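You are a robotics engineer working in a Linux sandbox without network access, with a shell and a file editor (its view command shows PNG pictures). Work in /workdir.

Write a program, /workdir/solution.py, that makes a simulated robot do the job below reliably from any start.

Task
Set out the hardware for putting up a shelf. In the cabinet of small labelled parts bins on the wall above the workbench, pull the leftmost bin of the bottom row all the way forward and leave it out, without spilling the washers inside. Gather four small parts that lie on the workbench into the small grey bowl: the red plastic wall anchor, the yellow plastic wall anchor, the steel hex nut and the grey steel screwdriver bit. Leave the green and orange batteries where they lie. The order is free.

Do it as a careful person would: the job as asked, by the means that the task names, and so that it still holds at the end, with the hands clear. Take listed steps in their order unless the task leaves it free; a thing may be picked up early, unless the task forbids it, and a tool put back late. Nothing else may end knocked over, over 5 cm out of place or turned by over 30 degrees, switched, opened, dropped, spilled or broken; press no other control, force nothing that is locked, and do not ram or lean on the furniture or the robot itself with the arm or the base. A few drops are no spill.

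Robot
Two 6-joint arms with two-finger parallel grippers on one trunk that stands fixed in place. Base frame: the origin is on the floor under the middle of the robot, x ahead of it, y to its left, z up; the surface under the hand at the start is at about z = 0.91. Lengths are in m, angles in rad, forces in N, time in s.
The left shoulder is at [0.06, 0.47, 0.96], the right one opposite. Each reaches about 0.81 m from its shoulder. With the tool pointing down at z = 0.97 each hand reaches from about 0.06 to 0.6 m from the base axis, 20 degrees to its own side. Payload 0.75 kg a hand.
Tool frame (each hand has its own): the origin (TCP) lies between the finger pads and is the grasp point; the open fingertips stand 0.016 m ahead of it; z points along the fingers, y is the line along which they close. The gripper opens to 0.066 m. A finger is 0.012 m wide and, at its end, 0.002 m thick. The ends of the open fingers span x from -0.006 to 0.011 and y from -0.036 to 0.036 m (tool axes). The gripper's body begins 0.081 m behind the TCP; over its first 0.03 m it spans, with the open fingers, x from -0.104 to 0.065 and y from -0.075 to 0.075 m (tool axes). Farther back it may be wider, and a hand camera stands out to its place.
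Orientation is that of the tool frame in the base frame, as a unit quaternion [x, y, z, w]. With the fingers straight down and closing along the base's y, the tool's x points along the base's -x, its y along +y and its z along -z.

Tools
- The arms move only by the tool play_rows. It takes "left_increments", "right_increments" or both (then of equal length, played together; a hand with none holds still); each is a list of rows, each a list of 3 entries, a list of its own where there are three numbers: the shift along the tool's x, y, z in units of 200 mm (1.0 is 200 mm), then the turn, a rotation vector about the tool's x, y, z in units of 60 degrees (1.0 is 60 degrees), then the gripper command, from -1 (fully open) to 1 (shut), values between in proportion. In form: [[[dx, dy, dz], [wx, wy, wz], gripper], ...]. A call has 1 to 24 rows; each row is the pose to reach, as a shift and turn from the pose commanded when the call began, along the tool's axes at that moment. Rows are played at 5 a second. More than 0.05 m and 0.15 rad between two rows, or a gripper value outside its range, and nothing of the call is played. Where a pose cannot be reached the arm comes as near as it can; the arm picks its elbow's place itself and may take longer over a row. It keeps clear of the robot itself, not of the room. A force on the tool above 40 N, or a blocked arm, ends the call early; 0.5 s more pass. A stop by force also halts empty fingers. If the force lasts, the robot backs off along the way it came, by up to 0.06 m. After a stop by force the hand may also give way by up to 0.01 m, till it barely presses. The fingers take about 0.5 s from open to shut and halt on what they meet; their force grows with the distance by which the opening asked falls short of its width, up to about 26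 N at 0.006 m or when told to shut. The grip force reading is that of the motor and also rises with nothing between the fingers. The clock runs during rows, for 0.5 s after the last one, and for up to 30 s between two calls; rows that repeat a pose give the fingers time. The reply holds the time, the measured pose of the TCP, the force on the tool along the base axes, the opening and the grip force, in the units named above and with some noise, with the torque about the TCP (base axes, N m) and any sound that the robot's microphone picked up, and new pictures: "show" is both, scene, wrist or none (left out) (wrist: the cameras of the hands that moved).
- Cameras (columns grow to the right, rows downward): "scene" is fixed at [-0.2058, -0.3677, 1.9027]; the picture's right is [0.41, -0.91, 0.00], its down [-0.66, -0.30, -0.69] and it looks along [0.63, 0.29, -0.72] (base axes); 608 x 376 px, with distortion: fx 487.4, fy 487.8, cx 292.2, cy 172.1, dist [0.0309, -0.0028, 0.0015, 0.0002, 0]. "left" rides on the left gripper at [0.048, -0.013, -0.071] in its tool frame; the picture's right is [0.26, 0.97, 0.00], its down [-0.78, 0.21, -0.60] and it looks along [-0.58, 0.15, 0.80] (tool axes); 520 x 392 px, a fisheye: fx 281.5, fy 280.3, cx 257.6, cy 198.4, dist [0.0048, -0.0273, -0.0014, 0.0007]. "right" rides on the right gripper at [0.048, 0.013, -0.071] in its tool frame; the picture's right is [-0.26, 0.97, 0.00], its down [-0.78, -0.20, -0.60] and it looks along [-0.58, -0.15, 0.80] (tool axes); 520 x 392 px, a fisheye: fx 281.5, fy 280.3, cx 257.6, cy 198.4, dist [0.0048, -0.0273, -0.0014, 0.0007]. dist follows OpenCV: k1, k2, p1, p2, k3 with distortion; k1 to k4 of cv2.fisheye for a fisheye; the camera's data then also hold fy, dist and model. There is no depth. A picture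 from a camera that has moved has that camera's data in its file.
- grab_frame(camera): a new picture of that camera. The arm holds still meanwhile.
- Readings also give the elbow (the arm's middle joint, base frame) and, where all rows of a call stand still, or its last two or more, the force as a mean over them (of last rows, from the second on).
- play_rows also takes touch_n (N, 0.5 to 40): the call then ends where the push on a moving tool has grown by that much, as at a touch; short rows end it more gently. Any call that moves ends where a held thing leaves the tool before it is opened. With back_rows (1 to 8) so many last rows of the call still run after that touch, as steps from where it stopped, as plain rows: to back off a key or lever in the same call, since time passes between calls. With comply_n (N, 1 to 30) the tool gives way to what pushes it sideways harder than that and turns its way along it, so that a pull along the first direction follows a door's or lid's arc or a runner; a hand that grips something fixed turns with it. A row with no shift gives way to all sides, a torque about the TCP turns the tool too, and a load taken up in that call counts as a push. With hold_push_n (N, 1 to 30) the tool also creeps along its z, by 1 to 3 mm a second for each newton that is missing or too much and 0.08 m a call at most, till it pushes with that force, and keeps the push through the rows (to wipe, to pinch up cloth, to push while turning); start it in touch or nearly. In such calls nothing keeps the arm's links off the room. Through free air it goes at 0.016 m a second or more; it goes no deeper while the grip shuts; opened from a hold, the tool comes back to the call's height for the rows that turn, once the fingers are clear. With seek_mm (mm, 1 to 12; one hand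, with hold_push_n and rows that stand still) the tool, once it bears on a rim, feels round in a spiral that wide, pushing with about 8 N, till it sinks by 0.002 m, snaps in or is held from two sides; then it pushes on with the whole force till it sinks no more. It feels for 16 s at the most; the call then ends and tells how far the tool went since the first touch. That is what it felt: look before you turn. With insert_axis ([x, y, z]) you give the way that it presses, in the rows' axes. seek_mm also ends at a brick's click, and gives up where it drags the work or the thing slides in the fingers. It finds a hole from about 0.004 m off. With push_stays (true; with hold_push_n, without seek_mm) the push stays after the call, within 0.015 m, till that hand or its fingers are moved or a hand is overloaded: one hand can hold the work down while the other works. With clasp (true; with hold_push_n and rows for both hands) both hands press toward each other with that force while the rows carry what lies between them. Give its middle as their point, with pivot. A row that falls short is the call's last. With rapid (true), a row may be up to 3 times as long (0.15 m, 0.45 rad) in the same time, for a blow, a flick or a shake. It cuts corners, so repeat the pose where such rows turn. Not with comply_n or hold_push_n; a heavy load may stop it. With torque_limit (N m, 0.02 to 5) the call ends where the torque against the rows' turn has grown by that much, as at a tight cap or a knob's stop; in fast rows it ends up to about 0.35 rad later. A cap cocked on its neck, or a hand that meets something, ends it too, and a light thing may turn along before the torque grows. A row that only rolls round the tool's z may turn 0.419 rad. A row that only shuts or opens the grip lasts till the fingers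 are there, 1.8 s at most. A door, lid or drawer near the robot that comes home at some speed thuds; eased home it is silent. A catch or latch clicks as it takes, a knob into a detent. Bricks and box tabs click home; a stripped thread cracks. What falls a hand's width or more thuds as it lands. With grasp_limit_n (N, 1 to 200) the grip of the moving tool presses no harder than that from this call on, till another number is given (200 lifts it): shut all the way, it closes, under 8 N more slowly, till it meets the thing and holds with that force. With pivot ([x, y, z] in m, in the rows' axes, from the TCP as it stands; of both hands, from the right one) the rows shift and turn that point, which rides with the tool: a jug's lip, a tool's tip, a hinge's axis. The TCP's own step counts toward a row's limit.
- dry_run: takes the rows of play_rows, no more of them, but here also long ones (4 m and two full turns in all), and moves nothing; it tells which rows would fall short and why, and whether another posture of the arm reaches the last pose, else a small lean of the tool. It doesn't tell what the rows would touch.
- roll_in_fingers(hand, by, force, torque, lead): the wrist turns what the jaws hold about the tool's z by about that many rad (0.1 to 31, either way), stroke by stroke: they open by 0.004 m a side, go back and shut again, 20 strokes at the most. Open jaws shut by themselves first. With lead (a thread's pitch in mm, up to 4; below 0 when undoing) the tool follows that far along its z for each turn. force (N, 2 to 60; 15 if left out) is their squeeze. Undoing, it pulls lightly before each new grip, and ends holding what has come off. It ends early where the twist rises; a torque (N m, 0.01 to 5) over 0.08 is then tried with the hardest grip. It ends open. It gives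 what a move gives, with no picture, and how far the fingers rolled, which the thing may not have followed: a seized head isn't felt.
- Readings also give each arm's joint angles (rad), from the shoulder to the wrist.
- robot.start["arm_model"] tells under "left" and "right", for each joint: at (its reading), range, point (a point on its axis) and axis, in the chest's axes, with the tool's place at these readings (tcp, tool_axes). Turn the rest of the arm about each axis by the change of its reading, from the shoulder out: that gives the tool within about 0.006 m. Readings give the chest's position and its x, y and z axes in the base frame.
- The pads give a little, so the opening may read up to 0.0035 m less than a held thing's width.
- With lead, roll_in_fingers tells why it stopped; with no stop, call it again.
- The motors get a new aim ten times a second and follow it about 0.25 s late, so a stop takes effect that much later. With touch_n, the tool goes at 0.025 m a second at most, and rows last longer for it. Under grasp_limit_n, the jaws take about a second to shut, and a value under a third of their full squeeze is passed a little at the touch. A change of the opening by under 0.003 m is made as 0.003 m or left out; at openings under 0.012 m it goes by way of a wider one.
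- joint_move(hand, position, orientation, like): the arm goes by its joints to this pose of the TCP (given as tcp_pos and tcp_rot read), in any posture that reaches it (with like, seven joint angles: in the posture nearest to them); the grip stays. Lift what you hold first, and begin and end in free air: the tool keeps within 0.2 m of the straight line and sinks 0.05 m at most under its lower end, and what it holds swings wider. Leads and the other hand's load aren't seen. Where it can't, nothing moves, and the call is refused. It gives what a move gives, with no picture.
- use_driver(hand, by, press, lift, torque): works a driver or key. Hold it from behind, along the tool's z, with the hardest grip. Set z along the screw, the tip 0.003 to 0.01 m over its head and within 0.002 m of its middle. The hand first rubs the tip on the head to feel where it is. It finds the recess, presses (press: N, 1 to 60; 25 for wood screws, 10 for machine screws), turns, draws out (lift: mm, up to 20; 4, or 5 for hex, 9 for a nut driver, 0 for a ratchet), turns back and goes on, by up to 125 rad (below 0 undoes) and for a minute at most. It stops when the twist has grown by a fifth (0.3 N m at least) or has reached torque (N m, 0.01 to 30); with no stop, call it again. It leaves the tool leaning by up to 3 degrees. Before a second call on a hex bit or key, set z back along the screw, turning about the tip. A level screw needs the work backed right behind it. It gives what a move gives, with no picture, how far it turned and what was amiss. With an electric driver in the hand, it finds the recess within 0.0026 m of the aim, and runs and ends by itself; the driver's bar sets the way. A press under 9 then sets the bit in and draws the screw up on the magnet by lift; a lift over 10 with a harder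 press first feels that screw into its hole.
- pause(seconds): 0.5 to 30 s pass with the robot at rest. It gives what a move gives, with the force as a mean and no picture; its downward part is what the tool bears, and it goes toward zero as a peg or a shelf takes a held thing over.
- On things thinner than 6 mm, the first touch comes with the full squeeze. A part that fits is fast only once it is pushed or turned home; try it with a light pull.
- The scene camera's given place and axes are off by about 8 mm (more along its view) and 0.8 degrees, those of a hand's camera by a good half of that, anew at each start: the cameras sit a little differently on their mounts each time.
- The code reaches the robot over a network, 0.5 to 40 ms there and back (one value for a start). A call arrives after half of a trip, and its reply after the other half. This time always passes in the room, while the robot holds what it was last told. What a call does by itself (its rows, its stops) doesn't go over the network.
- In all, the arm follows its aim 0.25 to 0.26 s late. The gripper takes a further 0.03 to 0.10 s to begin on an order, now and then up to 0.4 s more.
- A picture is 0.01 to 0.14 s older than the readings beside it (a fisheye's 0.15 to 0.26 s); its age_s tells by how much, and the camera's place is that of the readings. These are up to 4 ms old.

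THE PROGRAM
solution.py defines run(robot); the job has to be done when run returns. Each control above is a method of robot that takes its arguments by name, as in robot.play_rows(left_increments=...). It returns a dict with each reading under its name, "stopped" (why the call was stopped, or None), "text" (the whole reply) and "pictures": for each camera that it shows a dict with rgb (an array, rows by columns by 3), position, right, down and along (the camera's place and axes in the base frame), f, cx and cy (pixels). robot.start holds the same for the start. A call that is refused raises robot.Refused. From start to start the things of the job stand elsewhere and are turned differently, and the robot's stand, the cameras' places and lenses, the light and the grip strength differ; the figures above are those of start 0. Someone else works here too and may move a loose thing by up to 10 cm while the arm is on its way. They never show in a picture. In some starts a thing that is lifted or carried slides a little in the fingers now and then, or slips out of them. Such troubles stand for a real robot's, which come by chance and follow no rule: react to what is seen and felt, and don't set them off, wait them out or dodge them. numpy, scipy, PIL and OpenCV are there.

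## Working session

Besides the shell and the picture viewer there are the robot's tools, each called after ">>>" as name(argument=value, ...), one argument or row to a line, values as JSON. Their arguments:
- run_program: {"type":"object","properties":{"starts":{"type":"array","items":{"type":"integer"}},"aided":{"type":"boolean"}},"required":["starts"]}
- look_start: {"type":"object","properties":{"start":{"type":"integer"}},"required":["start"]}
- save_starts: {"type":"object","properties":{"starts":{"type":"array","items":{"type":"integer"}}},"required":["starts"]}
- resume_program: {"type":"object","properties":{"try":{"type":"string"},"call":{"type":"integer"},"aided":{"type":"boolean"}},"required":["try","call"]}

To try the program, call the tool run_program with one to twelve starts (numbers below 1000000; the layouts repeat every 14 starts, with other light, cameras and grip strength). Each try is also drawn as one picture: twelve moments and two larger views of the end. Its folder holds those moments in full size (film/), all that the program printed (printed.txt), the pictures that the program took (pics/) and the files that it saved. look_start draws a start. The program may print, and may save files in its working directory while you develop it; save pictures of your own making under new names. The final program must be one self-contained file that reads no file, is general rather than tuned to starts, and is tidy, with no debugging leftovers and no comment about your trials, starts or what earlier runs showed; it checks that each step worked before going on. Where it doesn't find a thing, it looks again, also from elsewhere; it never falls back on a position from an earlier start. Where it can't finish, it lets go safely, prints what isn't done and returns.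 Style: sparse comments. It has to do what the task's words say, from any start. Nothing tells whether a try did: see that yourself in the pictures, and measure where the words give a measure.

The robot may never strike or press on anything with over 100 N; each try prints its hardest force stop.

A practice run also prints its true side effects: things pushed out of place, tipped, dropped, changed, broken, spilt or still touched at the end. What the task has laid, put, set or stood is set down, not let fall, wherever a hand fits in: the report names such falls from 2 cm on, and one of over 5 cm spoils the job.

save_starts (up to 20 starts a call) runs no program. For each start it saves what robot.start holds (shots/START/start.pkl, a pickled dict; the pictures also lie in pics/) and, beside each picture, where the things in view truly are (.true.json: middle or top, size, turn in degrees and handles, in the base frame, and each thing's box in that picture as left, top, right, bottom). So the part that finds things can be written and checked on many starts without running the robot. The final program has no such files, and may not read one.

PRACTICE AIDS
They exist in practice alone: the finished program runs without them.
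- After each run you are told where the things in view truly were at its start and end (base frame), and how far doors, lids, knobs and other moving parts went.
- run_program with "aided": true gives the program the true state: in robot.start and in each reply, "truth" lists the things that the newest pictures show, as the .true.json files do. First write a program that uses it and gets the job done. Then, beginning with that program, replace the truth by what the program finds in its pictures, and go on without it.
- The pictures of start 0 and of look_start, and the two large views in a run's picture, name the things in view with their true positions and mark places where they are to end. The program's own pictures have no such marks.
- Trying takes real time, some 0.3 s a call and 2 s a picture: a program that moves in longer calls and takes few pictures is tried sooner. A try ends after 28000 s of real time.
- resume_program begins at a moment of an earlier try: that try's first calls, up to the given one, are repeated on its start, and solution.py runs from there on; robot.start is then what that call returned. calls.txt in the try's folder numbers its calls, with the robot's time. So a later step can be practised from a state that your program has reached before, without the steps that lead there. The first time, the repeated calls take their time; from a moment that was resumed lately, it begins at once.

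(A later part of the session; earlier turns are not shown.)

>>> run_program(
  starts=[113,115,116,119,120,122,123,124],
)

```text
start 113: the program ran to its end; ended at 344 s after 269 calls; force stops 0; side effects: none; picture: runs/012_start113/film.png
truly, at the start (base frame, m): grommets drawer middle [0.826, -0.474, 1.146], slid to 0.0 (shut 0.0, open 0.09); wall anchor middle [0.319, 0.082, 0.914], turned -43.0 degrees; small bowl middle [0.312, -0.062, 0.937], turned -173.0 degrees; wall anchor middle [0.344, 0.297, 0.914], turned 47.0 degrees; hex nut middle [0.309, -0.239, 0.914], turned 97.0 degrees; driver bit middle [0.299, -0.3, 0.914], turned 49.0 degrees; dehydrator dial middle [0.528, 0.58, 1.12], turned to 0.0 degrees (shut 0.0, open 120.0); middle bracket screw head middle [0.38, -0.71, 0.97], turned to 0.0 degrees (shut 0.0, open 360.0); empty can middle [0.635, -0.51, 0.975], turned 30.0 degrees; empty can middle [0.635, -0.42, 0.975], turned -110.0 degrees; AA battery middle [0.508, -0.231, 0.917], turned -16.0 degrees; AA battery middle [0.471, -0.18, 0.917], turned -66.0 degrees; top drying tray middle [0.642, 0.68, 1.029], slid to 0.0 (shut 0.0, open 0.2); recycling crate middle [0.68, -0.51, 0.97], turned -90.0 degrees; middle drying tray middle [0.642, 0.68, 0.967], slid to 0.0 (shut 0.0, open 0.2)
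truly, at the end (base frame, m): grommets drawer middle [0.736, -0.474, 1.146], slid to 0.09 (shut 0.0, open 0.09); wall anchor middle [0.296, -0.068, 0.927], turned -65.0 degrees; small bowl middle [0.312, -0.065, 0.937], turned -172.0 degrees; wall anchor middle [0.328, -0.056, 0.921], turned 123.0 degrees; hex nut middle [0.322, -0.074, 0.921], turned 95.0 degrees; driver bit middle [0.303, -0.055, 0.92], turned 151.0 degrees; dehydrator dial middle [0.528, 0.58, 1.12], turned to 0.0 degrees (shut 0.0, open 120.0); left bracket screw head middle [0.38, -0.65, 0.97], turned to 0.0 degrees (shut 0.0, open 360.0); left bracket screw middle [0.38, -0.65, 0.96], slid to 0.0 (shut 0.0, open 0.016); empty can middle [0.635, -0.51, 0.975], turned 30.0 degrees; empty can middle [0.635, -0.42, 0.975], turned -110.0 degrees; AA battery middle [0.508, -0.231, 0.917], turned -16.0 degrees; flat washer middle [0.709, -0.474, 1.134], turned -180.0 degrees; top drying tray middle [0.642, 0.68, 1.029], slid to 0.0 (shut 0.0, open 0.2); AA battery middle [0.471, -0.18, 0.917], turned -66.0 degrees; recycling crate middle [0.68, -0.51, 0.97], turned -90.0 degrees
truly, parts that move: grommets drawer slides from 0 (shut) to 90 (open) mm: 0 at the start, 0 to 90 on the way, 90 at the end; dehydrator dial turns from 0 (shut) to 120 (open) degrees: 0 at the start, 0 to 0 on the way, 0 at the end; middle bracket screw head turns from 0 (shut) to 360 (open) degrees: 0 at the start, 0 to 0 on the way, 0 at the end; top drying tray slides from 0 (shut) to 200 (open) mm: 0 at the start, 0 to 0 on the way, 0 at the end; middle drying tray slides from 0 (shut) to 200 (open) mm: 0 at the start, 0 to 0 on the way, 0 at the end; left bracket screw head turns from 0 (shut) to 360 (open) degrees: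 0 at the start, 0 to 0 on the way, 0 at the end; test key slides from 0 (shut) to 2 (open) mm: -0 at the start, -0 to -0 on the way, -0 at the end; workbench top drawer slides from 0 (shut) to 420 (open) mm: 0 at the start, 0 to 0 on the way, 0 at the end
yellow anchor: the bowl was not found
Done: the four parts are in the bowl and the bin is out.

start 115: the program ran to its end; ended at 257 s after 197 calls; force stops 0; side effects: none; picture: runs/012_start115/film.png
truly, at the start (base frame, m): grommets drawer middle [0.826, -0.424, 1.146], slid to 0.0 (shut 0.0, open 0.09); wall anchor middle [0.465, 0.106, 0.914], turned 135.0 degrees; small bowl middle [0.396, -0.022, 0.937], turned -1.0 degrees; wall anchor middle [0.445, 0.338, 0.914], turned 23.0 degrees; hex nut middle [0.379, -0.237, 0.914], turned 32.0 degrees; driver bit middle [0.274, -0.028, 0.914], turned 159.0 degrees; dehydrator dial middle [0.528, 0.63, 1.12], turned to 0.0 degrees (shut 0.0, open 120.0); empty can middle [0.635, -0.46, 0.975], turned 30.0 degrees; empty can middle [0.635, -0.37, 0.975], turned -110.0 degrees; spare drill battery middle [0.495, 0.18, 0.934], turned -85.0 degrees; AA battery middle [0.508, -0.181, 0.917], turned -16.0 degrees; recycling crate middle [0.68, -0.46, 0.97], turned -90.0 degrees; top drying tray middle [0.642, 0.73, 1.029], slid to 0.0 (shut 0.0, open 0.2); AA battery middle [0.471, -0.13, 0.917], turned -66.0 degrees
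truly, at the end (base frame, m): grommets drawer middle [0.736, -0.424, 1.146], slid to 0.09 (shut 0.0, open 0.09); wall anchor middle [0.386, -0.03, 0.925], turned 20.0 degrees; small bowl middle [0.396, -0.022, 0.937], turned -1.0 degrees; wall anchor middle [0.394, -0.016, 0.928], turned 37.0 degrees; hex nut middle [0.407, -0.036, 0.921], turned 23.0 degrees; driver bit middle [0.386, -0.015, 0.92], turned 141.0 degrees; left bracket screw head middle [0.38, -0.6, 0.97], turned to 0.0 degrees (shut 0.0, open 360.0); left bracket screw middle [0.38, -0.6, 0.96], slid to 0.0 (shut 0.0, open 0.016); dehydrator dial middle [0.528, 0.63, 1.12], turned to 0.0 degrees (shut 0.0, open 120.0); middle bracket screw head middle [0.38, -0.66, 0.97], turned to 0.0 degrees (shut 0.0, open 360.0); middle bracket screw middle [0.38, -0.66, 0.96], slid to 0.0 (shut 0.0, open 0.016); empty can middle [0.635, -0.46, 0.975], turned 30.0 degrees; empty can middle [0.635, -0.37, 0.975], turned -110.0 degrees; spare drill battery middle [0.496, 0.185, 0.934], turned -88.0 degrees; AA battery middle [0.508, -0.181, 0.917], turned -16.0 degrees; recycling crate middle [0.68, -0.46, 0.97], turned -90.0 degrees
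truly, parts that move: grommets drawer slides from 0 (shut) to 90 (open) mm: 0 at the start, 0 to 90 on the way, 90 at the end; dehydrator dial turns from 0 (shut) to 120 (open) degrees: 0 at the start, 0 to 0 on the way, 0 at the end; top drying tray slides from 0 (shut) to 200 (open) mm: 0 at the start, 0 to 0 on the way, 0 at the end; paint cupboard drawer slides from 0 (shut) to 420 (open) mm: 0 at the start, 0 to 0 on the way, 0 at the end; right bracket screw head turns from 0 (shut) to 360 (open) degrees: 0 at the start, 0 to 0 on the way, 0 at the end; test key slides from 0 (shut) to 2 (open) mm: -0 at the start, -0 to -0 on the way, -0 at the end; workbench top drawer slides from 0 (shut) to 420 (open) mm: 0 at the start, 0 to 0 on the way, 0 at the end; left bracket screw head turns from 0 (shut) to 360 (open) degrees: 0 at the start, 0 to 0 on the way, 0 at the end
Done: the four parts are in the bowl and the bin is out.

start 116: the program ran to its end; ended at 262 s after 196 calls; force stops 0; side effects: none; picture: runs/012_start116/film.png
truly, at the start (base frame, m): grommets drawer middle [0.826, -0.474, 1.146], slid to 0.0 (shut 0.0, open 0.09); wall anchor middle [0.364, 0.077, 0.914], turned 175.0 degrees; small bowl middle [0.328, -0.04, 0.937], turned 24.0 degrees; wall anchor middle [0.357, 0.291, 0.914], turned -152.0 degrees; hex nut middle [0.391, -0.207, 0.914], turned -82.0 degrees; driver bit middle [0.342, -0.345, 0.914], turned -149.0 degrees; dehydrator dial middle [0.528, 0.58, 1.12], turned to 0.0 degrees (shut 0.0, open 120.0); left bracket screw head middle [0.38, -0.65, 0.97], turned to 0.0 degrees (shut 0.0, open 360.0); middle bracket screw head middle [0.38, -0.71, 0.97], turned to 0.0 degrees (shut 0.0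, open 360.0); right bracket screw head middle [0.38, -0.77, 0.954], turned to 0.0 degrees (shut 0.0, open 360.0); empty can middle [0.635, -0.51, 0.975], turned 30.0 degrees; empty can middle [0.635, -0.42, 0.975], turned -110.0 degrees; AA battery middle [0.508, -0.231, 0.917], turned -16.0 degrees; AA battery middle [0.471, -0.18, 0.917], turned -66.0 degrees; top drying tray middle [0.642, 0.68, 1.029], slid to 0.0 (shut 0.0, open 0.2); recycling crate middle [0.68, -0.51, 0.97], turned -90.0 degrees
truly, at the end (base frame, m): grommets drawer middle [0.736, -0.474, 1.146], slid to 0.09 (shut 0.0, open 0.09); wall anchor middle [0.316, -0.042, 0.927], turned -36.0 degrees; small bowl middle [0.328, -0.04, 0.937], turned 24.0 degrees; wall anchor middle [0.334, -0.031, 0.928], turned -149.0 degrees; hex nut middle [0.332, -0.049, 0.921], turned -92.0 degrees; driver bit middle [0.319, -0.04, 0.92], turned -30.0 degrees; dehydrator dial middle [0.528, 0.58, 1.12], turned to 0.0 degrees (shut 0.0, open 120.0); left bracket screw head middle [0.38, -0.65, 0.97], turned to 0.0 degrees (shut 0.0, open 360.0); middle bracket screw head middle [0.38, -0.71, 0.97], turned to 0.0 degrees (shut 0.0, open 360.0); right bracket screw head middle [0.38, -0.77, 0.954], turned to 0.0 degrees (shut 0.0, open 360.0); empty can middle [0.635, -0.51, 0.975], turned 30.0 degrees; empty can middle [0.635, -0.42, 0.975], turned -110.0 degrees; AA battery middle [0.508, -0.231, 0.917], turned -16.0 degrees; flat washer middle [0.709, -0.474, 1.134], turned -180.0 degrees; AA battery middle [0.471, -0.18, 0.917], turned -66.0 degrees; top drying tray middle [0.642, 0.68, 1.029], slid to 0.0 (shut 0.0, open 0.2)
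truly, parts that move: grommets drawer slides from 0 (shut) to 90 (open) mm: 0 at the start, 0 to 90 on the way, 90 at the end; dehydrator dial turns from 0 (shut) to 120 (open) degrees: 0 at the start, 0 to 0 on the way, 0 at the end; left bracket screw head turns from 0 (shut) to 360 (open) degrees: 0 at the start, 0 to 0 on the way, 0 at the end; middle bracket screw head turns from 0 (shut) to 360 (open) degrees: 0 at the start, 0 to 0 on the way, 0 at the end; right bracket screw head turns from 0 (shut) to 360 (open) degrees: 0 at the start, 0 to 0 on the way, 0 at the end; top drying tray slides from 0 (shut) to 200 (open) mm: 0 at the start, 0 to 0 on the way, 0 at the end; middle bracket screw slides from 0 (shut) to 16 (open) mm: 0 at the start, 0 to 0 on the way, 0 at the end; left bracket screw slides from 0 (shut) to 16 (open) mm: 0 at the start, 0 to 0 on the way, 0 at the end
Done: the four parts are in the bowl and the bin is out.

start 119: the program ran to its end; ended at 261 s after 205 calls; force stops 0; side effects: none; picture: runs/012_start119/film.png
truly, at the start (base frame, m): grommets drawer middle [0.826, -0.474, 1.146], slid to 0.0 (shut 0.0, open 0.09); wall anchor middle [0.308, 0.105, 0.914], turned 168.0 degrees; small bowl middle [0.327, -0.097, 0.937], turned 1.0 degrees; wall anchor middle [0.397, 0.181, 0.914], turned 103.0 degrees; hex nut middle [0.38, -0.198, 0.914], turned 75.0 degrees; driver bit middle [0.282, -0.241, 0.914], turned 176.0 degrees; dehydrator dial middle [0.528, 0.58, 1.12], turned to 0.0 degrees (shut 0.0, open 120.0); left bracket screw head middle [0.38, -0.65, 0.97], turned to 0.0 degrees (shut 0.0, open 360.0); middle bracket screw head middle [0.38, -0.71, 0.97], turned to 0.0 degrees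 (shut 0.0, open 360.0); empty can middle [0.635, -0.51, 0.975], turned 30.0 degrees; empty can middle [0.635, -0.42, 0.975], turned -110.0 degrees; AA battery middle [0.508, -0.231, 0.917], turned -16.0 degrees; AA battery middle [0.471, -0.18, 0.917], turned -66.0 degrees; top drying tray middle [0.642, 0.68, 1.029], slid to 0.0 (shut 0.0, open 0.2); recycling crate middle [0.68, -0.51, 0.97], turned -90.0 degrees; middle drying tray middle [0.642, 0.68, 0.967], slid to 0.0 (shut 0.0, open 0.2)
truly, at the end (base frame, m): grommets drawer middle [0.736, -0.474, 1.146], slid to 0.09 (shut 0.0, open 0.09); wall anchor middle [0.326, -0.101, 0.929], turned -152.0 degrees; small bowl middle [0.327, -0.097, 0.937], turned 1.0 degrees; wall anchor middle [0.341, -0.088, 0.921], turned 131.0 degrees; hex nut middle [0.334, -0.105, 0.921], turned 86.0 degrees; driver bit middle [0.311, -0.087, 0.92], turned -33.0 degrees; dehydrator dial middle [0.528, 0.58, 1.12], turned to 0.0 degrees (shut 0.0, open 120.0); left bracket screw head middle [0.38, -0.65, 0.97], turned to 0.0 degrees (shut 0.0, open 360.0); middle bracket screw head middle [0.38, -0.71, 0.97], turned to 0.0 degrees (shut 0.0, open 360.0); empty can middle [0.635, -0.51, 0.975], turned 30.0 degrees; empty can middle [0.635, -0.42, 0.975], turned -110.0 degrees; AA battery middle [0.508, -0.231, 0.917], turned -16.0 degrees; AA battery middle [0.471, -0.18, 0.917], turned -66.0 degrees; top drying tray middle [0.642, 0.68, 1.029], slid to 0.0 (shut 0.0, open 0.2); recycling crate middle [0.68, -0.51, 0.97], turned -90.0 degrees; flat washer middle [0.739, -0.474, 1.134], turned -180.0 degrees
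truly, parts that move: grommets drawer slides from 0 (shut) to 90 (open) mm: 0 at the start, 0 to 90 on the way, 90 at the end; dehydrator dial turns from 0 (shut) to 120 (open) degrees: 0 at the start, 0 to 0 on the way, 0 at the end; left bracket screw head turns from 0 (shut) to 360 (open) degrees: 0 at the start, 0 to 0 on the way, 0 at the end; middle bracket screw head turns from 0 (shut) to 360 (open) degrees: 0 at the start, 0 to 0 on the way, 0 at the end; top drying tray slides from 0 (shut) to 200 (open) mm: 0 at the start, 0 to 0 on the way, 0 at the end; middle drying tray slides from 0 (shut) to 200 (open) mm: 0 at the start, 0 to 0 on the way, 0 at the end; right bracket screw head turns from 0 (shut) to 360 (open) degrees: 0 at the start, 0 to 0 on the way, 0 at the end; test key slides from 0 (shut) to 2 (open) mm: -0 at the start, -0 to -0 on the way, -0 at the end
Done: the four parts are in the bowl and the bin is out.

start 120: the program ran to its end; ended at 259 s after 205 calls; force stops 0; side effects: none; picture: runs/012_start120/film.png
truly, at the start (base frame, m): grommets drawer middle [0.826, -0.474, 1.146], slid to 0.0 (shut 0.0, open 0.09); wall anchor middle [0.35, 0.077, 0.914], turned -162.0 degrees; small bowl middle [0.391, -0.067, 0.937], turned -17.0 degrees; wall anchor middle [0.369, 0.229, 0.914], turned 2.0 degrees; hex nut middle [0.289, -0.358, 0.914], turned -153.0 degrees; driver bit middle [0.311, -0.236, 0.914], turned -95.0 degrees; dehydrator dial middle [0.528, 0.58, 1.12], turned to 0.0 degrees (shut 0.0, open 120.0); left bracket screw head middle [0.38, -0.65, 0.97], turned to 0.0 degrees (shut 0.0, open 360.0); empty can middle [0.635, -0.51, 0.975], turned 30.0 degrees; empty can middle [0.635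, -0.42, 0.975], turned -110.0 degrees; AA battery middle [0.508, -0.231, 0.917], turned -16.0 degrees; AA battery middle [0.471, -0.18, 0.917], turned -66.0 degrees; top drying tray middle [0.642, 0.68, 1.029], slid to 0.0 (shut 0.0, open 0.2); recycling crate middle [0.68, -0.51, 0.97], turned -90.0 degrees; middle drying tray middle [0.642, 0.68, 0.967], slid to 0.0 (shut 0.0, open 0.2)
truly, at the end (base frame, m): grommets drawer middle [0.736, -0.474, 1.146], slid to 0.09 (shut 0.0, open 0.09); wall anchor middle [0.387, -0.066, 0.928], turned -149.0 degrees; small bowl middle [0.391, -0.067, 0.937], turned -17.0 degrees; wall anchor middle [0.398, -0.059, 0.926], turned 48.0 degrees; hex nut middle [0.397, -0.082, 0.921], turned -133.0 degrees; driver bit middle [0.385, -0.064, 0.92], turned -41.0 degrees; dehydrator dial middle [0.528, 0.58, 1.12], turned to 0.0 degrees (shut 0.0, open 120.0); empty can middle [0.635, -0.51, 0.975], turned 30.0 degrees; empty can middle [0.635, -0.42, 0.975], turned -110.0 degrees; AA battery middle [0.508, -0.231, 0.917], turned -16.0 degrees; AA battery middle [0.471, -0.18, 0.917], turned -66.0 degrees; top drying tray middle [0.642, 0.68, 1.029], slid to 0.0 (shut 0.0, open 0.2); recycling crate middle [0.68, -0.51, 0.97], turned -90.0 degrees; middle drying tray middle [0.642, 0.68, 0.967], slid to 0.0 (shut 0.0, open 0.2); flat washer middle [0.739, -0.474, 1.134], turned -180.0 degrees
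truly, parts that move: grommets drawer slides from 0 (shut) to 90 (open) mm: 0 at the start, 0 to 90 on the way, 90 at the end; dehydrator dial turns from 0 (shut) to 120 (open) degrees: 0 at the start, 0 to 0 on the way, 0 at the end; left bracket screw head turns from 0 (shut) to 360 (open) degrees: 0 at the start, 0 to 0 on the way, 0 at the end; top drying tray slides from 0 (shut) to 200 (open) mm: 0 at the start, 0 to 0 on the way, 0 at the end; middle drying tray slides from 0 (shut) to 200 (open) mm: 0 at the start, 0 to 0 on the way, 0 at the end; middle bracket screw head turns from 0 (shut) to 360 (open) degrees: 0 at the start, 0 to 0 on the way, 0 at the end; test key slides from 0 (shut) to 2 (open) mm: -0 at the start, -0 to -0 on the way, -0 at the end; workbench top drawer slides from 0 (shut) to 420 (open) mm: 0 at the start, 0 to 0 on the way, 0 at the end
Done: the four parts are in the bowl and the bin is out.

start 122: the program ran to its end; ended at 252 s after 202 calls; force stops 0; side effects: none; picture: runs/012_start122/film.png
truly, at the start (base frame, m): grommets drawer middle [0.826, -0.474, 1.146], slid to 0.0 (shut 0.0, open 0.09); wall anchor middle [0.392, 0.11, 0.914], turned -149.0 degrees; small bowl middle [0.348, -0.002, 0.937], turned 75.0 degrees; wall anchor middle [0.334, 0.254, 0.914], turned -179.0 degrees; hex nut middle [0.413, -0.335, 0.914], turned 0.0 degrees; driver bit middle [0.33, -0.217, 0.914], turned 139.0 degrees; dehydrator dial middle [0.528, 0.58, 1.12], turned to 0.0 degrees (shut 0.0, open 120.0); middle bracket screw head middle [0.38, -0.71, 0.97], turned to 0.0 degrees (shut 0.0, open 360.0); empty can middle [0.635, -0.51, 0.975], turned 30.0 degrees; empty can middle [0.635, -0.42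, 0.975], turned -110.0 degrees; AA battery middle [0.508, -0.231, 0.917], turned -16.0 degrees; AA battery middle [0.471, -0.18, 0.917], turned -66.0 degrees; top drying tray middle [0.642, 0.68, 1.029], slid to 0.0 (shut 0.0, open 0.2); recycling crate middle [0.68, -0.51, 0.97], turned -90.0 degrees; middle drying tray middle [0.642, 0.68, 0.967], slid to 0.0 (shut 0.0, open 0.2); spare drill battery middle [0.495, 0.13, 0.934], turned -85.0 degrees
truly, at the end (base frame, m): grommets drawer middle [0.736, -0.474, 1.146], slid to 0.09 (shut 0.0, open 0.09); wall anchor middle [0.344, -0.011, 0.921], turned -28.0 degrees; small bowl middle [0.348, -0.002, 0.937], turned 75.0 degrees; wall anchor middle [0.363, 0.012, 0.924], turned -38.0 degrees; hex nut middle [0.36, -0.013, 0.921], turned 29.0 degrees; driver bit middle [0.338, 0.003, 0.92], turned 148.0 degrees; empty can middle [0.635, -0.51, 0.975], turned 30.0 degrees; empty can middle [0.635, -0.42, 0.975], turned -110.0 degrees; bumpers drawer middle [0.826, -0.474, 1.209], slid to 0.0 (shut 0.0, open 0.09); empty can middle [0.725, -0.51, 0.975], turned -40.0 degrees; empty can middle [0.725, -0.42, 0.975], turned -180.0 degrees; recycling crate middle [0.68, -0.51, 0.97], turned -90.0 degrees; spacers drawer middle [0.826, -0.552, 1.146], slid to 0.0 (shut 0.0, open 0.09); caps drawer middle [0.826, -0.552, 1.209], slid to 0.0 (shut 0.0, open 0.09); washers drawer middle [0.826, -0.474, 1.271], slid to 0.0 (shut 0.0, open 0.09); nuts drawer middle [0.826, -0.552, 1.271], slid to 0.0 (shut 0.0, open 0.09)
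truly, parts that move: grommets drawer slides from 0 (shut) to 90 (open) mm: 0 at the start, 0 to 90 on the way, 90 at the end; dehydrator dial turns from 0 (shut) to 120 (open) degrees: 0 at the start, 0 to 0 on the way, 0 at the end; middle bracket screw head turns from 0 (shut) to 360 (open) degrees: 0 at the start, 0 to 0 on the way, 0 at the end; top drying tray slides from 0 (shut) to 200 (open) mm: 0 at the start, 0 to 0 on the way, 0 at the end; middle drying tray slides from 0 (shut) to 200 (open) mm: 0 at the start, 0 to 0 on the way, 0 at the end; test key slides from 0 (shut) to 2 (open) mm: -0 at the start, -0 to -0 on the way, -0 at the end; right bracket screw head turns from 0 (shut) to 360 (open) degrees: 0 at the start, 0 to 0 on the way, 0 at the end; workbench top drawer slides from 0 (shut) to 420 (open) mm: 0 at the start, 0 to 0 on the way, 0 at the end
Done: the four parts are in the bowl and the bin is out.

start 123: the program ran to its end; ended at 257 s after 201 calls; force stops 0; side effects: none; picture: runs/012_start123/film.png
truly, at the start (base frame, m): grommets drawer middle [0.826, -0.474, 1.146], slid to 0.0 (shut 0.0, open 0.09); wall anchor middle [0.289, 0.094, 0.914], turned 98.0 degrees; small bowl middle [0.368, -0.021, 0.937], turned 32.0 degrees; wall anchor middle [0.413, 0.246, 0.914], turned -149.0 degrees; hex nut middle [0.448, -0.231, 0.914], turned -33.0 degrees; driver bit middle [0.296, -0.177, 0.914], turned -89.0 degrees; dehydrator dial middle [0.528, 0.58, 1.12], turned to 0.0 degrees (shut 0.0, open 120.0); left bracket screw head middle [0.38, -0.65, 0.97], turned to 0.0 degrees (shut 0.0, open 360.0); middle bracket screw head middle [0.38, -0.71, 0.97], turned to 0.0 degrees (shut 0.0, open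 360.0); right bracket screw head middle [0.38, -0.77, 0.954], turned to 0.0 degrees (shut 0.0, open 360.0); empty can middle [0.635, -0.51, 0.975], turned 30.0 degrees; empty can middle [0.635, -0.42, 0.975], turned -110.0 degrees; AA battery middle [0.508, -0.231, 0.917], turned -16.0 degrees; AA battery middle [0.471, -0.18, 0.917], turned -66.0 degrees; top drying tray middle [0.642, 0.68, 1.029], slid to 0.0 (shut 0.0, open 0.2); recycling crate middle [0.68, -0.51, 0.97], turned -90.0 degrees
truly, at the end (base frame, m): grommets drawer middle [0.736, -0.474, 1.146], slid to 0.09 (shut 0.0, open 0.09); wall anchor middle [0.356, -0.026, 0.926], turned 47.0 degrees; small bowl middle [0.368, -0.021, 0.937], turned 32.0 degrees; wall anchor middle [0.369, -0.011, 0.927], turned -152.0 degrees; hex nut middle [0.378, -0.028, 0.921], turned -43.0 degrees; driver bit middle [0.364, -0.022, 0.92], turned -37.0 degrees; dehydrator dial middle [0.528, 0.58, 1.12], turned to 0.0 degrees (shut 0.0, open 120.0); left bracket screw head middle [0.38, -0.65, 0.97], turned to 0.0 degrees (shut 0.0, open 360.0); left bracket screw middle [0.38, -0.65, 0.96], slid to 0.0 (shut 0.0, open 0.016); middle bracket screw head middle [0.38, -0.71, 0.97], turned to 0.0 degrees (shut 0.0, open 360.0); middle bracket screw middle [0.38, -0.71, 0.96], slid to 0.0 (shut 0.0, open 0.016); right bracket screw head middle [0.38, -0.77, 0.954], turned to 0.0 degrees (shut 0.0, open 360.0); empty can middle [0.635, -0.51, 0.975], turned 30.0 degrees; empty can middle [0.635, -0.42, 0.975], turned -110.0 degrees; AA battery middle [0.508, -0.231, 0.917], turned -16.0 degrees; AA battery middle [0.471, -0.18, 0.917], turned -66.0 degrees
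truly, parts that move: grommets drawer slides from 0 (shut) to 90 (open) mm: 0 at the start, 0 to 90 on the way, 90 at the end; dehydrator dial turns from 0 (shut) to 120 (open) degrees: 0 at the start, 0 to 0 on the way, 0 at the end; left bracket screw head turns from 0 (shut) to 360 (open) degrees: 0 at the start, 0 to 0 on the way, 0 at the end; middle bracket screw head turns from 0 (shut) to 360 (open) degrees: 0 at the start, 0 to 0 on the way, 0 at the end; right bracket screw head turns from 0 (shut) to 360 (open) degrees: 0 at the start, 0 to 0 on the way, 0 at the end; top drying tray slides from 0 (shut) to 200 (open) mm: 0 at the start, 0 to 0 on the way, 0 at the end; test key slides from 0 (shut) to 2 (open) mm: -0 at the start, -0 to -0 on the way, -0 at the end; middle drying tray slides from 0 (shut) to 200 (open) mm: 0 at the start, 0 to 0 on the way, 0 at the end
Done: the four parts are in the bowl and the bin is out.

start 124: the program ran to its end; ended at 252 s after 192 calls; force stops 0; side effects: none; picture: runs/012_start124/film.png
truly, at the start (base frame, m): grommets drawer middle [0.826, -0.474, 1.146], slid to 0.0 (shut 0.0, open 0.09); wall anchor middle [0.345, 0.063, 0.914], turned -100.0 degrees; small bowl middle [0.329, -0.049, 0.937], turned -91.0 degrees; wall anchor middle [0.417, 0.315, 0.914], turned -102.0 degrees; hex nut middle [0.288, -0.327, 0.914], turned 98.0 degrees; driver bit middle [0.318, -0.271, 0.914], turned 168.0 degrees; dehydrator dial middle [0.528, 0.58, 1.12], turned to 0.0 degrees (shut 0.0, open 120.0); empty can middle [0.635, -0.51, 0.975], turned 30.0 degrees; empty can middle [0.635, -0.42, 0.975], turned -110.0 degrees; AA battery middle [0.508, -0.231, 0.917], turned -16.0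 degrees; AA battery middle [0.471, -0.18, 0.917], turned -66.0 degrees; top drying tray middle [0.642, 0.68, 1.029], slid to 0.0 (shut 0.0, open 0.2); recycling crate middle [0.68, -0.51, 0.97], turned -90.0 degrees; middle drying tray middle [0.642, 0.68, 0.967], slid to 0.0 (shut 0.0, open 0.2); spare drill battery middle [0.495, 0.13, 0.934], turned -85.0 degrees
truly, at the end (base frame, m): grommets drawer middle [0.736, -0.474, 1.146], slid to 0.09 (shut 0.0, open 0.09); wall anchor middle [0.319, -0.042, 0.925], turned -162.0 degrees; small bowl middle [0.329, -0.049, 0.937], turned -91.0 degrees; wall anchor middle [0.344, -0.036, 0.925], turned -28.0 degrees; hex nut middle [0.338, -0.065, 0.921], turned 170.0 degrees; driver bit middle [0.324, -0.048, 0.92], turned 148.0 degrees; dehydrator dial middle [0.528, 0.58, 1.12], turned to 0.0 degrees (shut 0.0, open 120.0); left bracket screw head middle [0.38, -0.65, 0.97], turned to 0.0 degrees (shut 0.0, open 360.0); middle bracket screw head middle [0.38, -0.71, 0.97], turned to 0.0 degrees (shut 0.0, open 360.0); empty can middle [0.635, -0.51, 0.975], turned 30.0 degrees; empty can middle [0.635, -0.42, 0.975], turned -110.0 degrees; AA battery middle [0.508, -0.231, 0.917], turned -16.0 degrees; AA battery middle [0.471, -0.18, 0.917], turned -66.0 degrees; top drying tray middle [0.642, 0.68, 1.029], slid to 0.0 (shut 0.0, open 0.2); recycling crate middle [0.68, -0.51, 0.97], turned -90.0 degrees; flat washer middle [0.739, -0.474, 1.134], turned -180.0 degrees
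truly, parts that move: grommets drawer slides from 0 (shut) to 90 (open) mm: 0 at the start, 0 to 90 on the way, 90 at the end; dehydrator dial turns from 0 (shut) to 120 (open) degrees: 0 at the start, 0 to 0 on the way, 0 at the end; top drying tray slides from 0 (shut) to 200 (open) mm: 0 at the start, 0 to 0 on the way, 0 at the end; middle drying tray slides from 0 (shut) to 200 (open) mm: 0 at the start, 0 to 0 on the way, 0 at the end; left bracket screw head turns from 0 (shut) to 360 (open) degrees: 0 at the start, 0 to 0 on the way, 0 at the end; middle bracket screw head turns from 0 (shut) to 360 (open) degrees: 0 at the start, 0 to 0 on the way, 0 at the end; test key slides from 0 (shut) to 2 (open) mm: -0 at the start, -0 to -0 on the way, -0 at the end; workbench top drawer slides from 0 (shut) to 420 (open) mm: 0 at the start, 0 to 0 on the way, 0 at the end
Done: the four parts are in the bowl and the bin is out.
```

```bash
cd /workdir && python3 summ.py 012; grep -n "find_bowl\|put_in_bowl\|seek_bowl\|PRINT" runs/012_start113/log.txt | cut -c1-170 | sed -n 1,90p
```

```text
== 012_start113
 | 33 r hex 0.89 z930 L4 d376 op20.5 put z937 L1 | 64 r scr 0.94 z928 L4 d325 op5.0 put z940 L1 | 95 l red 0.36 z927 L3 d487 op6.5 put z945 L15 | 127 l yel 0.81 z928 L3 d365 op6.5
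   PRINT yellow anchor: the bowl was not found
 SET [303.3, 34.0, 930.0] | 204 l yel 0.73 z928 L11 d488 op7.2 put z948 L15
   224 look_from<survey [291.0, -98.7, 1140.9]   SHORT right hand out of reach, approached as far as the arm can: row 4 (row 4: the arm would meet the other 
 | tab [748.0, -486.1, 1150.8] L75 op27.4 drawn 90.6 F28
== 012_start115
 | 35 r hex 0.81 z927 L3 d427 op20.5 put z937 L7 | 67 r scr 0.77 z924 L2 d521 op5.0 put z938 L10 | 99 l red 0.83 z930 L1 d561 op7.4 put z944 L15 | 129 l yel 0.85 z929 L3 d434 op6.3 put z948 L15 | tab [745.0, -420.1, 1154.6] L73 op27.2 drawn 91.1 F34
== 012_start116
 | 36 r hex 0.78 z927 L3 d453 op20.5 put z939 L1 | 67 r scr 0.98 z927 L4 d341 op5.2 put z941 L0 | 100 l red 0.64 z926 L1 d529 op6.8 put z942 L13 | 131 l yel 0.78 z926 L3 d383 op7.4 put z948 L13 | tab [748.3, -465.0, 1149.6] L74 op27.4 drawn 89.8 F26
== 012_start119
 | 37 r hex 0.79 z927 L3 d448 op20.5 put z937 L1 | 67 r scr 0.85 z927 L3 d352 op5.1 put z941 L1 | 100 l red 0.68 z928 L2 d469 op7.0 put z945 L25 | 137 l yel 0.90 z927 L3 d468 op7.2 put z948 L23
   160 look_from<survey [291.3, -107.1, 1137.3]   SHORT right hand out of reach, approached as far as the arm can: row 4 (row 4: the arm would meet the other 
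 | tab [751.8, -479.6, 1145.7] L73 op27.2 drawn 90.8 F32
== 012_start120
 | 35 r hex 0.80 z927 L4 d299 op20.6 put z937 L2 | 67 r scr 0.95 z928 L4 d373 op5.0 put z939 L1 | 102 l red 0.76 z927 L2 d517 op6.7 put z939 L22 | 140 l yel 0.71 z928 L4 d420 op6.2 put z948 L26 | tab [747.8, -472.7, 1147.8] L75 op27.2 drawn 90.8 F30
== 012_start122
 | 35 r hex 0.74 z928 L3 d411 op20.8 put z938 L12 | 65 r scr 0.74 z929 L3 d403 op5.3 put z938 L8 | 102 l red 0.78 z925 L3 d512 op7.1 put z945 L6 | 136 l yel 0.86 z926 L4 d376 op6.8 put z947 L8 | tab [744.8, -486.7, 1156.0] L79 op27.3 drawn 91.5 F29
   201 let_go<try_from [616.8, -488.9, 1165.2]   SHORT right hand out of reach, approached as far as the arm can: row 1 (row 1: the arm can't take that pose 

   202 park<run [612.5, -487.9, 1159.7]   SHORT right hand out of reach, approached as far as the arm can: row 3 (row 3: the arm can't take that pose 

== 012_start123
 | 37 r hex 0.80 z926 L3 d485 op20.5 put z939 L8 | 70 r scr 0.87 z925 L4 d405 op5.0 put z941 L7 | 104 l red 0.77 z926 L3 d454 op6.5 put z946 L13 | 136 l yel 0.86 z927 L3 d442 op7.4 put z948 L12 | tab [745.4, -463.6, 1156.2] L70 op27.3 drawn 90.6 F26
== 012_start124
 | 35 r hex 0.79 z928 L4 d310 op20.6 put z938 L1 | 65 r scr 0.65 z930 L5 d359 op5.0 put z942 L0 | 96 l red 0.88 z929 L2 d522 op6.7 put z946 L13 | 126 l yel 0.94 z928 L4 d419 op6.7 put z948 L14 | tab [748.9, -476.4, 1146.1] L74 op27.3 drawn 90.2 F27
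23:    find_bowl 0.67 [303.9 -47.1]
24:    find_bowl 0.71 [300.7 -51.5]
25:    find_bowl 0.91 [301.  -56.2]
26:    find_bowl 0.72 [304.2 -61.9]
62:35 r put_in_bowl<fetch t54 [ 310.9  -58.1 1010.8] e [ 1.  -1.3 -4.2] L [ 1 -1  1] lean 0 d544 F [-24   0  -8] 0.0205 
63:36 PIC 12 put_in_bowl<fetch 
64:    find_bowl 0.76 [308.5 -59.2]
65:37 r put_in_bowl<fetch t55 [316.8 -58.9 991.8] e [-0.6  0.9  2.8] L [-1 -1 -1] lean 1 d539 F [4 0 6] 0.0205 
66:38 PIC 13 put_in_bowl<fetch 
67:    find_bowl 0.74 [308.5 -59.2]
68:39 r put_in_bowl<fetch t58 [316.4 -59.6 958.6] e [-1.   0.2 -0.4] L [-1 -1 -1] lean 0 d523 F [3 1 8] 0.0205 
69:40 r put_in_bowl<fetch t60 [317.6 -61.3 945.9] e [ 0.2 -1.5 -1.1] L [-1  0 -1] lean 1 d516 F [16 -1  7] 0.0205 
70:41 r lower<put_in_bowl t60 [317.  -60.2 944.8] e [-0.5  0.   0.7] L [ 1  0 -1] lean 1 d515 F [15  0  7] 0.0205 
71:42 r lower<put_in_bowl t61 [316.7 -58.5 941.8] e [-0.6  1.4 -1.2] L [ 1  0 -1] lean 1 d514 F [15 -1  8] 0.0205 
72:43 r lower<put_in_bowl t62 [317.  -59.4 940.8] e [-0.2 -0.   0.8] L [-1  0 -1] lean 1 d513 F [14  1  8] 0.0205 
73:44 r lower<put_in_bowl t62 [318.  -59.7 939.9] e [ 0.7 -0.   0.9] L [-1  0 -1] lean 1 d513 F [12  0  7] 0.0205 
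74:45 r lower<put_in_bowl t63 [318.1 -60.  938.2] e [ 0.5 -0.3  0.1] L [ 1  0 -1] lean 1 d512 F [17  0 12] 0.0205 
75:46 r grip<put_in_bowl t65 [317.7 -60.1 936.9] e [ 0.1 -0.4 -1.2] L [ 1  0 -1] lean 1 d511 F [13  1  7] 0.0328 
76:47 r put_in_bowl<fetch t67 [ 317.7  -59.7 1014.3] e [ 0.   0.4 -0.7] L [1 1 1] lean 2 d542 F [ -2   1 -10] 0.0328 
99:66 r put_in_bowl<fetch t92 [ 304.2  -51.8 1007.9] e [ 1.3 -0.7 -7.1] L [ 1 -1  1] lean 1 d546 F [-23  -1  -9] 0.005 
100:67 PIC 18 put_in_bowl<fetch 
101:    find_bowl 0.82 [307.  -59.2]
102:68 r put_in_bowl<fetch t94 [298.8 -49.7 993.2] e [-2.6  1.4  1.2] L [ 1  1 -1] lean 1 d538 F [27 -1  6] 0.005 
103:69 PIC 19 put_in_bowl<fetch 
104:    find_bowl 0.78 [308.5 -59.2]
105:70 r put_in_bowl<fetch t96 [303.7 -49.2 964. ] e [0.8 1.9 2. ] L [-1 -1 -1] lean 0 d527 F [3 1 8] 0.005 
106:71 r put_in_bowl<fetch t98 [302.9 -53.5 944.2] e [ 0.  -2.4 -5.8] L [-1  0 -1] lean 0 d517 F [19  0  7] 0.005 
107:72 r lower<put_in_bowl t98 [302.7 -53.1 944.1] e [-0.2 -1.3  1.7] L [ 1  0 -1] lean 0 d517 F [12  0  5] 0.005 
108:73 r lower<put_in_bowl t99 [302.  -49.9 942.8] e [-0.8  1.8  0.5] L [ 1  0 -1] lean 1 d516 F [16 -1  7] 0.005 
109:74 r lower<put_in_bowl t100 [302.9 -50.5 941.4] e [0.3 0.3 0.4] L [-1  0 -1] lean 1 d515 F [16  2  6] 0.005 
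110:75 r grip<put_in_bowl t101 [303.7 -51.7 939.5] e [ 1.1 -0.9 -1.5] L [-1  0 -1] lean 1 d514 F [17  1  7] 0.0173 
111:76 r put_in_bowl<fetch t104 [ 304.4  -50.2 1019.5] e [0.7 1.5 4.5] L [-1 -1  1] lean 2 d546 F [-25  -1  -7] 0.0173 
116:    find_bowl 0.58 [310.  -60.7]
137:97 l put_in_bowl<fetch t136 [ 293.9  -48.6 1012.7] e [-1.6 -0.7 -2.3] L [-1 -1  1] lean 13 d581 F [-27   1  -5] 0.0065 
138:98 PIC 24 put_in_bowl<fetch 
139:    find_bowl 0.64 [308.5 -59.2]
140:99 l put_in_bowl<fetch t138 [297.6 -51.8 995. ] e [ 0.2  0.2 -0.5] L [ 1 -1 -1] lean 12 d579 F [ 3 -1  6] 0.0065 
141:100 PIC 25 put_in_bowl<fetch 
142:    find_bowl 0.62 [308.5 -59.2]
143:101 l put_in_bowl<fetch t139 [301.8 -57.2 965. ] e [ 1.5  1.1 -0.5] L [ 1 -1 -1] lean 13 d571 F [ 2 -1  6] 0.0065 
144:102 l put_in_bowl<fetch t141 [300.9 -61.1 954. ] e [-0.6 -0.3  0.5] L [-1  0 -1] lean 14 d567 F [17  0  6] 0.0065 
145:103 l lower<put_in_bowl t142 [301.  -62.  950.9] e [-0.9  0.  -1.3] L [ 1  0 -1] lean 14 d565 F [17  0  5] 0.0065 
146:104 l lower<put_in_bowl t142 [301.2 -62.4 950.8] e [-0.7 -0.1  1.7] L [ 1  0 -1] lean 15 d565 F [16 -1  5] 0.0065 
147:105 l lower<put_in_bowl t143 [302.  -62.4 950.5] e [0.  0.  1.5] L [ 1  0 -1] lean 15 d565 F [ 6 -1  2] 0.0065 
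148:106 l lower<put_in_bowl t144 [303.3 -62.3 950.7] e [1.1 0.1 2. ] L [ 1  0 -1] lean 15 d565 F [ 3 -1  2] 0.0065 
149:107 l lower<put_in_bowl t144 [303.1 -62.2 947.4] e [ 0.5  0.2 -1.5] L [-1  0 -1] lean 15 d564 F [14  1  4] 0.0065 
150:108 l lower<put_in_bowl t145 [303.2 -62.1 945.4] e [ 0.7  0.3 -0.2] L [-1  0 -1] lean 15 d564 F [13  1  6] 0.0065 
151:109 l grip<put_in_bowl t147 [303.1 -62.1 945.2] e [ 0.6  0.3 -0.4] L [-1  0 -1] lean 15 d563 F [10  0  4] 0.0184 
152:110 l put_in_bowl<fetch t149 [ 295.   -47.9 1015.3] e [-1.3 -0.4  0.3] L [-1  1  1] lean 15 d572 F [ 2  0 -7] 0.0184 
175:129 l put_in_bowl<fetch t173 [ 310.6  -43.  1005.8] e [ 2.2 -0.4 -9.2] L [-1 -1  1] lean 12 d581 F [-27   1  -5] 0.0065 
176:130 PIC 30 put_in_bowl<fetch 
177:    find_bowl 0.51 [310.  -57.7]
178:131 l seek_bowl<put_in_bowl t176 [ 299.4  100.6 1126.5] e [-0.6  0.6  6.5] L [1 1 1] lean 2 d567 F [20 -2  1] 0.0065 
179:132 PIC 31 seek_bowl<put_in_bowl 
180:133 l seek_bowl<put_in_bowl t177 [ 299.9  103.  1117.2] e [-0.1  3.  -2.8] L [ 1 -1 -1] lean 0 d566 F [1 1 4] 0.0065 
181:134 PIC 32 seek_bowl<put_in_bowl 
182:135 l seek_bowl<put_in_bowl t179 [ 298.8  141.5 1120.5] e [-1.2  0.7  0.5] L [ 1  1 -1] lean 0 d544 F [22  0  4] 0.0065 
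183:136 PIC 33 seek_bowl<put_in_bowl 
184:137 l put_in_bowl<fetch t182 [ 309.7  -44.8 1012.2] e [ 1.3 -2.2 -2.8] L [-1 -1  1] lean 12 d584 F [-27   1  -4] 0.0065 
185:138 PIC 34 put_in_bowl<fetch 
186:    find_bowl 0.54 [310.  -57.7]
187:139 l seek_bowl<put_in_bowl t184 [ 297.5  100.  1121.5] e [-2.5  0.   1.5] L [ 1  1 -1] lean 2 d564 F [24  0  1] 0.0065 
188:140 PIC 35 seek_bowl<put_in_bowl 
189:141 l seek_bowl<put_in_bowl t186 [ 301.1   99.9 1118.4] e [ 1.1 -0.1 -1.6] L [ 1 -1  1] lean 1 d566 F [-23   0  -7] 0.0065 
190:142 PIC 36 seek_bowl<put_in_bowl 
191:143 l seek_bowl<put_in_bowl t188 [ 299.4  141.2 1121.7] e [-0.6  0.4  1.7] L [ 1  1 -1] lean 1 d546 F [23  0  5] 0.0065 
192:144 PIC 37 seek_bowl<put_in_bowl 
193:145 l put_in_bowl<fetch t191 [ 311.2  -40.3 1012.3] e [ 2.8  2.3 -2.7] L [-1 -1  1] lean 12 d582 F [-23  -1  -2] 0.0065 
194:146 PIC 38 put_in_bowl<fetch 
195:    find_bowl 0.53 [310.  -57.7]
196:147 l seek_bowl<put_in_bowl t194 [ 301.7   98.7 1121.5] e [ 1.7 -1.3  1.5] L [1 1 1] lean 3 d565 F [ 9 -1 -3] 0.0065 
197:148 PIC 39 seek_bowl<put_in_bowl 
198:149 l seek_bowl<put_in_bowl t195 [ 301.   100.9 1119.4] e [ 1.   0.9 -0.6] L [-1 -1  1] lean 0 d567 F [-24   0  -6] 0.0065 
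199:150 PIC 40 seek_bowl<put_in_bowl 
200:151 l seek_bowl<put_in_bowl t197 [ 295.5  141.5 1119. ] e [-4.5  0.7 -1. ] L [ 1  1 -1] lean 0 d542 F [21 -1  5] 0.0065 
201:152 PIC 41 seek_bowl<put_in_bowl 
202:153 l put_in_bowl<fetch t200 [ 312.9  -41.7 1015.9] e [4.5 0.9 0.9] L [-1 -1  1] lean 12 d584 F [-25  -1  -3] 0.0065 
203:154 PIC 42 put_in_bowl<fetch 
204:    find_bowl 0.53 [308.5 -57.7]
205:155 l seek_bowl<put_in_bowl t202 [ 302.5  100.6 1119.3] e [ 2.5  0.6 -0.7] L [ 1  1 -1] lean 2 d564 F [23  0  3] 0.0065 
206:156 PIC 43 seek_bowl<put_in_bowl 
207:157 l seek_bowl<put_in_bowl t204 [ 297.2   98.9 1119.5] e [-2.8 -1.1 -0.5] L [-1 -1  1] lean 1 d565 F [-23   2  -5] 0.0065 
208:158 PIC 44 seek_bowl<put_in_bowl 
209:159 l seek_bowl<put_in_bowl t205 [ 298.5  141.9 1121.8] e [-1.5  1.1  1.8] L [ 1  1 -1] lean 1 d545 F [22 -1  4] 0.0065 
210:160 PIC 45 seek_bowl<put_in_bowl 
211:161 l put_in_bowl<fetch t208 [ 310.1  -41.7 1010.5] e [ 1.7  0.9 -4.5] L [-1 -1  1] lean 12 d581 F [-25   1  -3] 0.0065 
212:162 PIC 46 put_in_bowl<fetch 
213:    find_bowl 0.51 [310.  -57.7]
214:163 l seek_bowl<put_in_bowl t211 [ 301.3   98.7 1122.1] e [ 1.3 -1.3  2.1] L [1 1 1] lean 3 d565 F [24 -1  1] 0.0065 
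215:164 PIC 47 seek_bowl<put_in_bowl 
```

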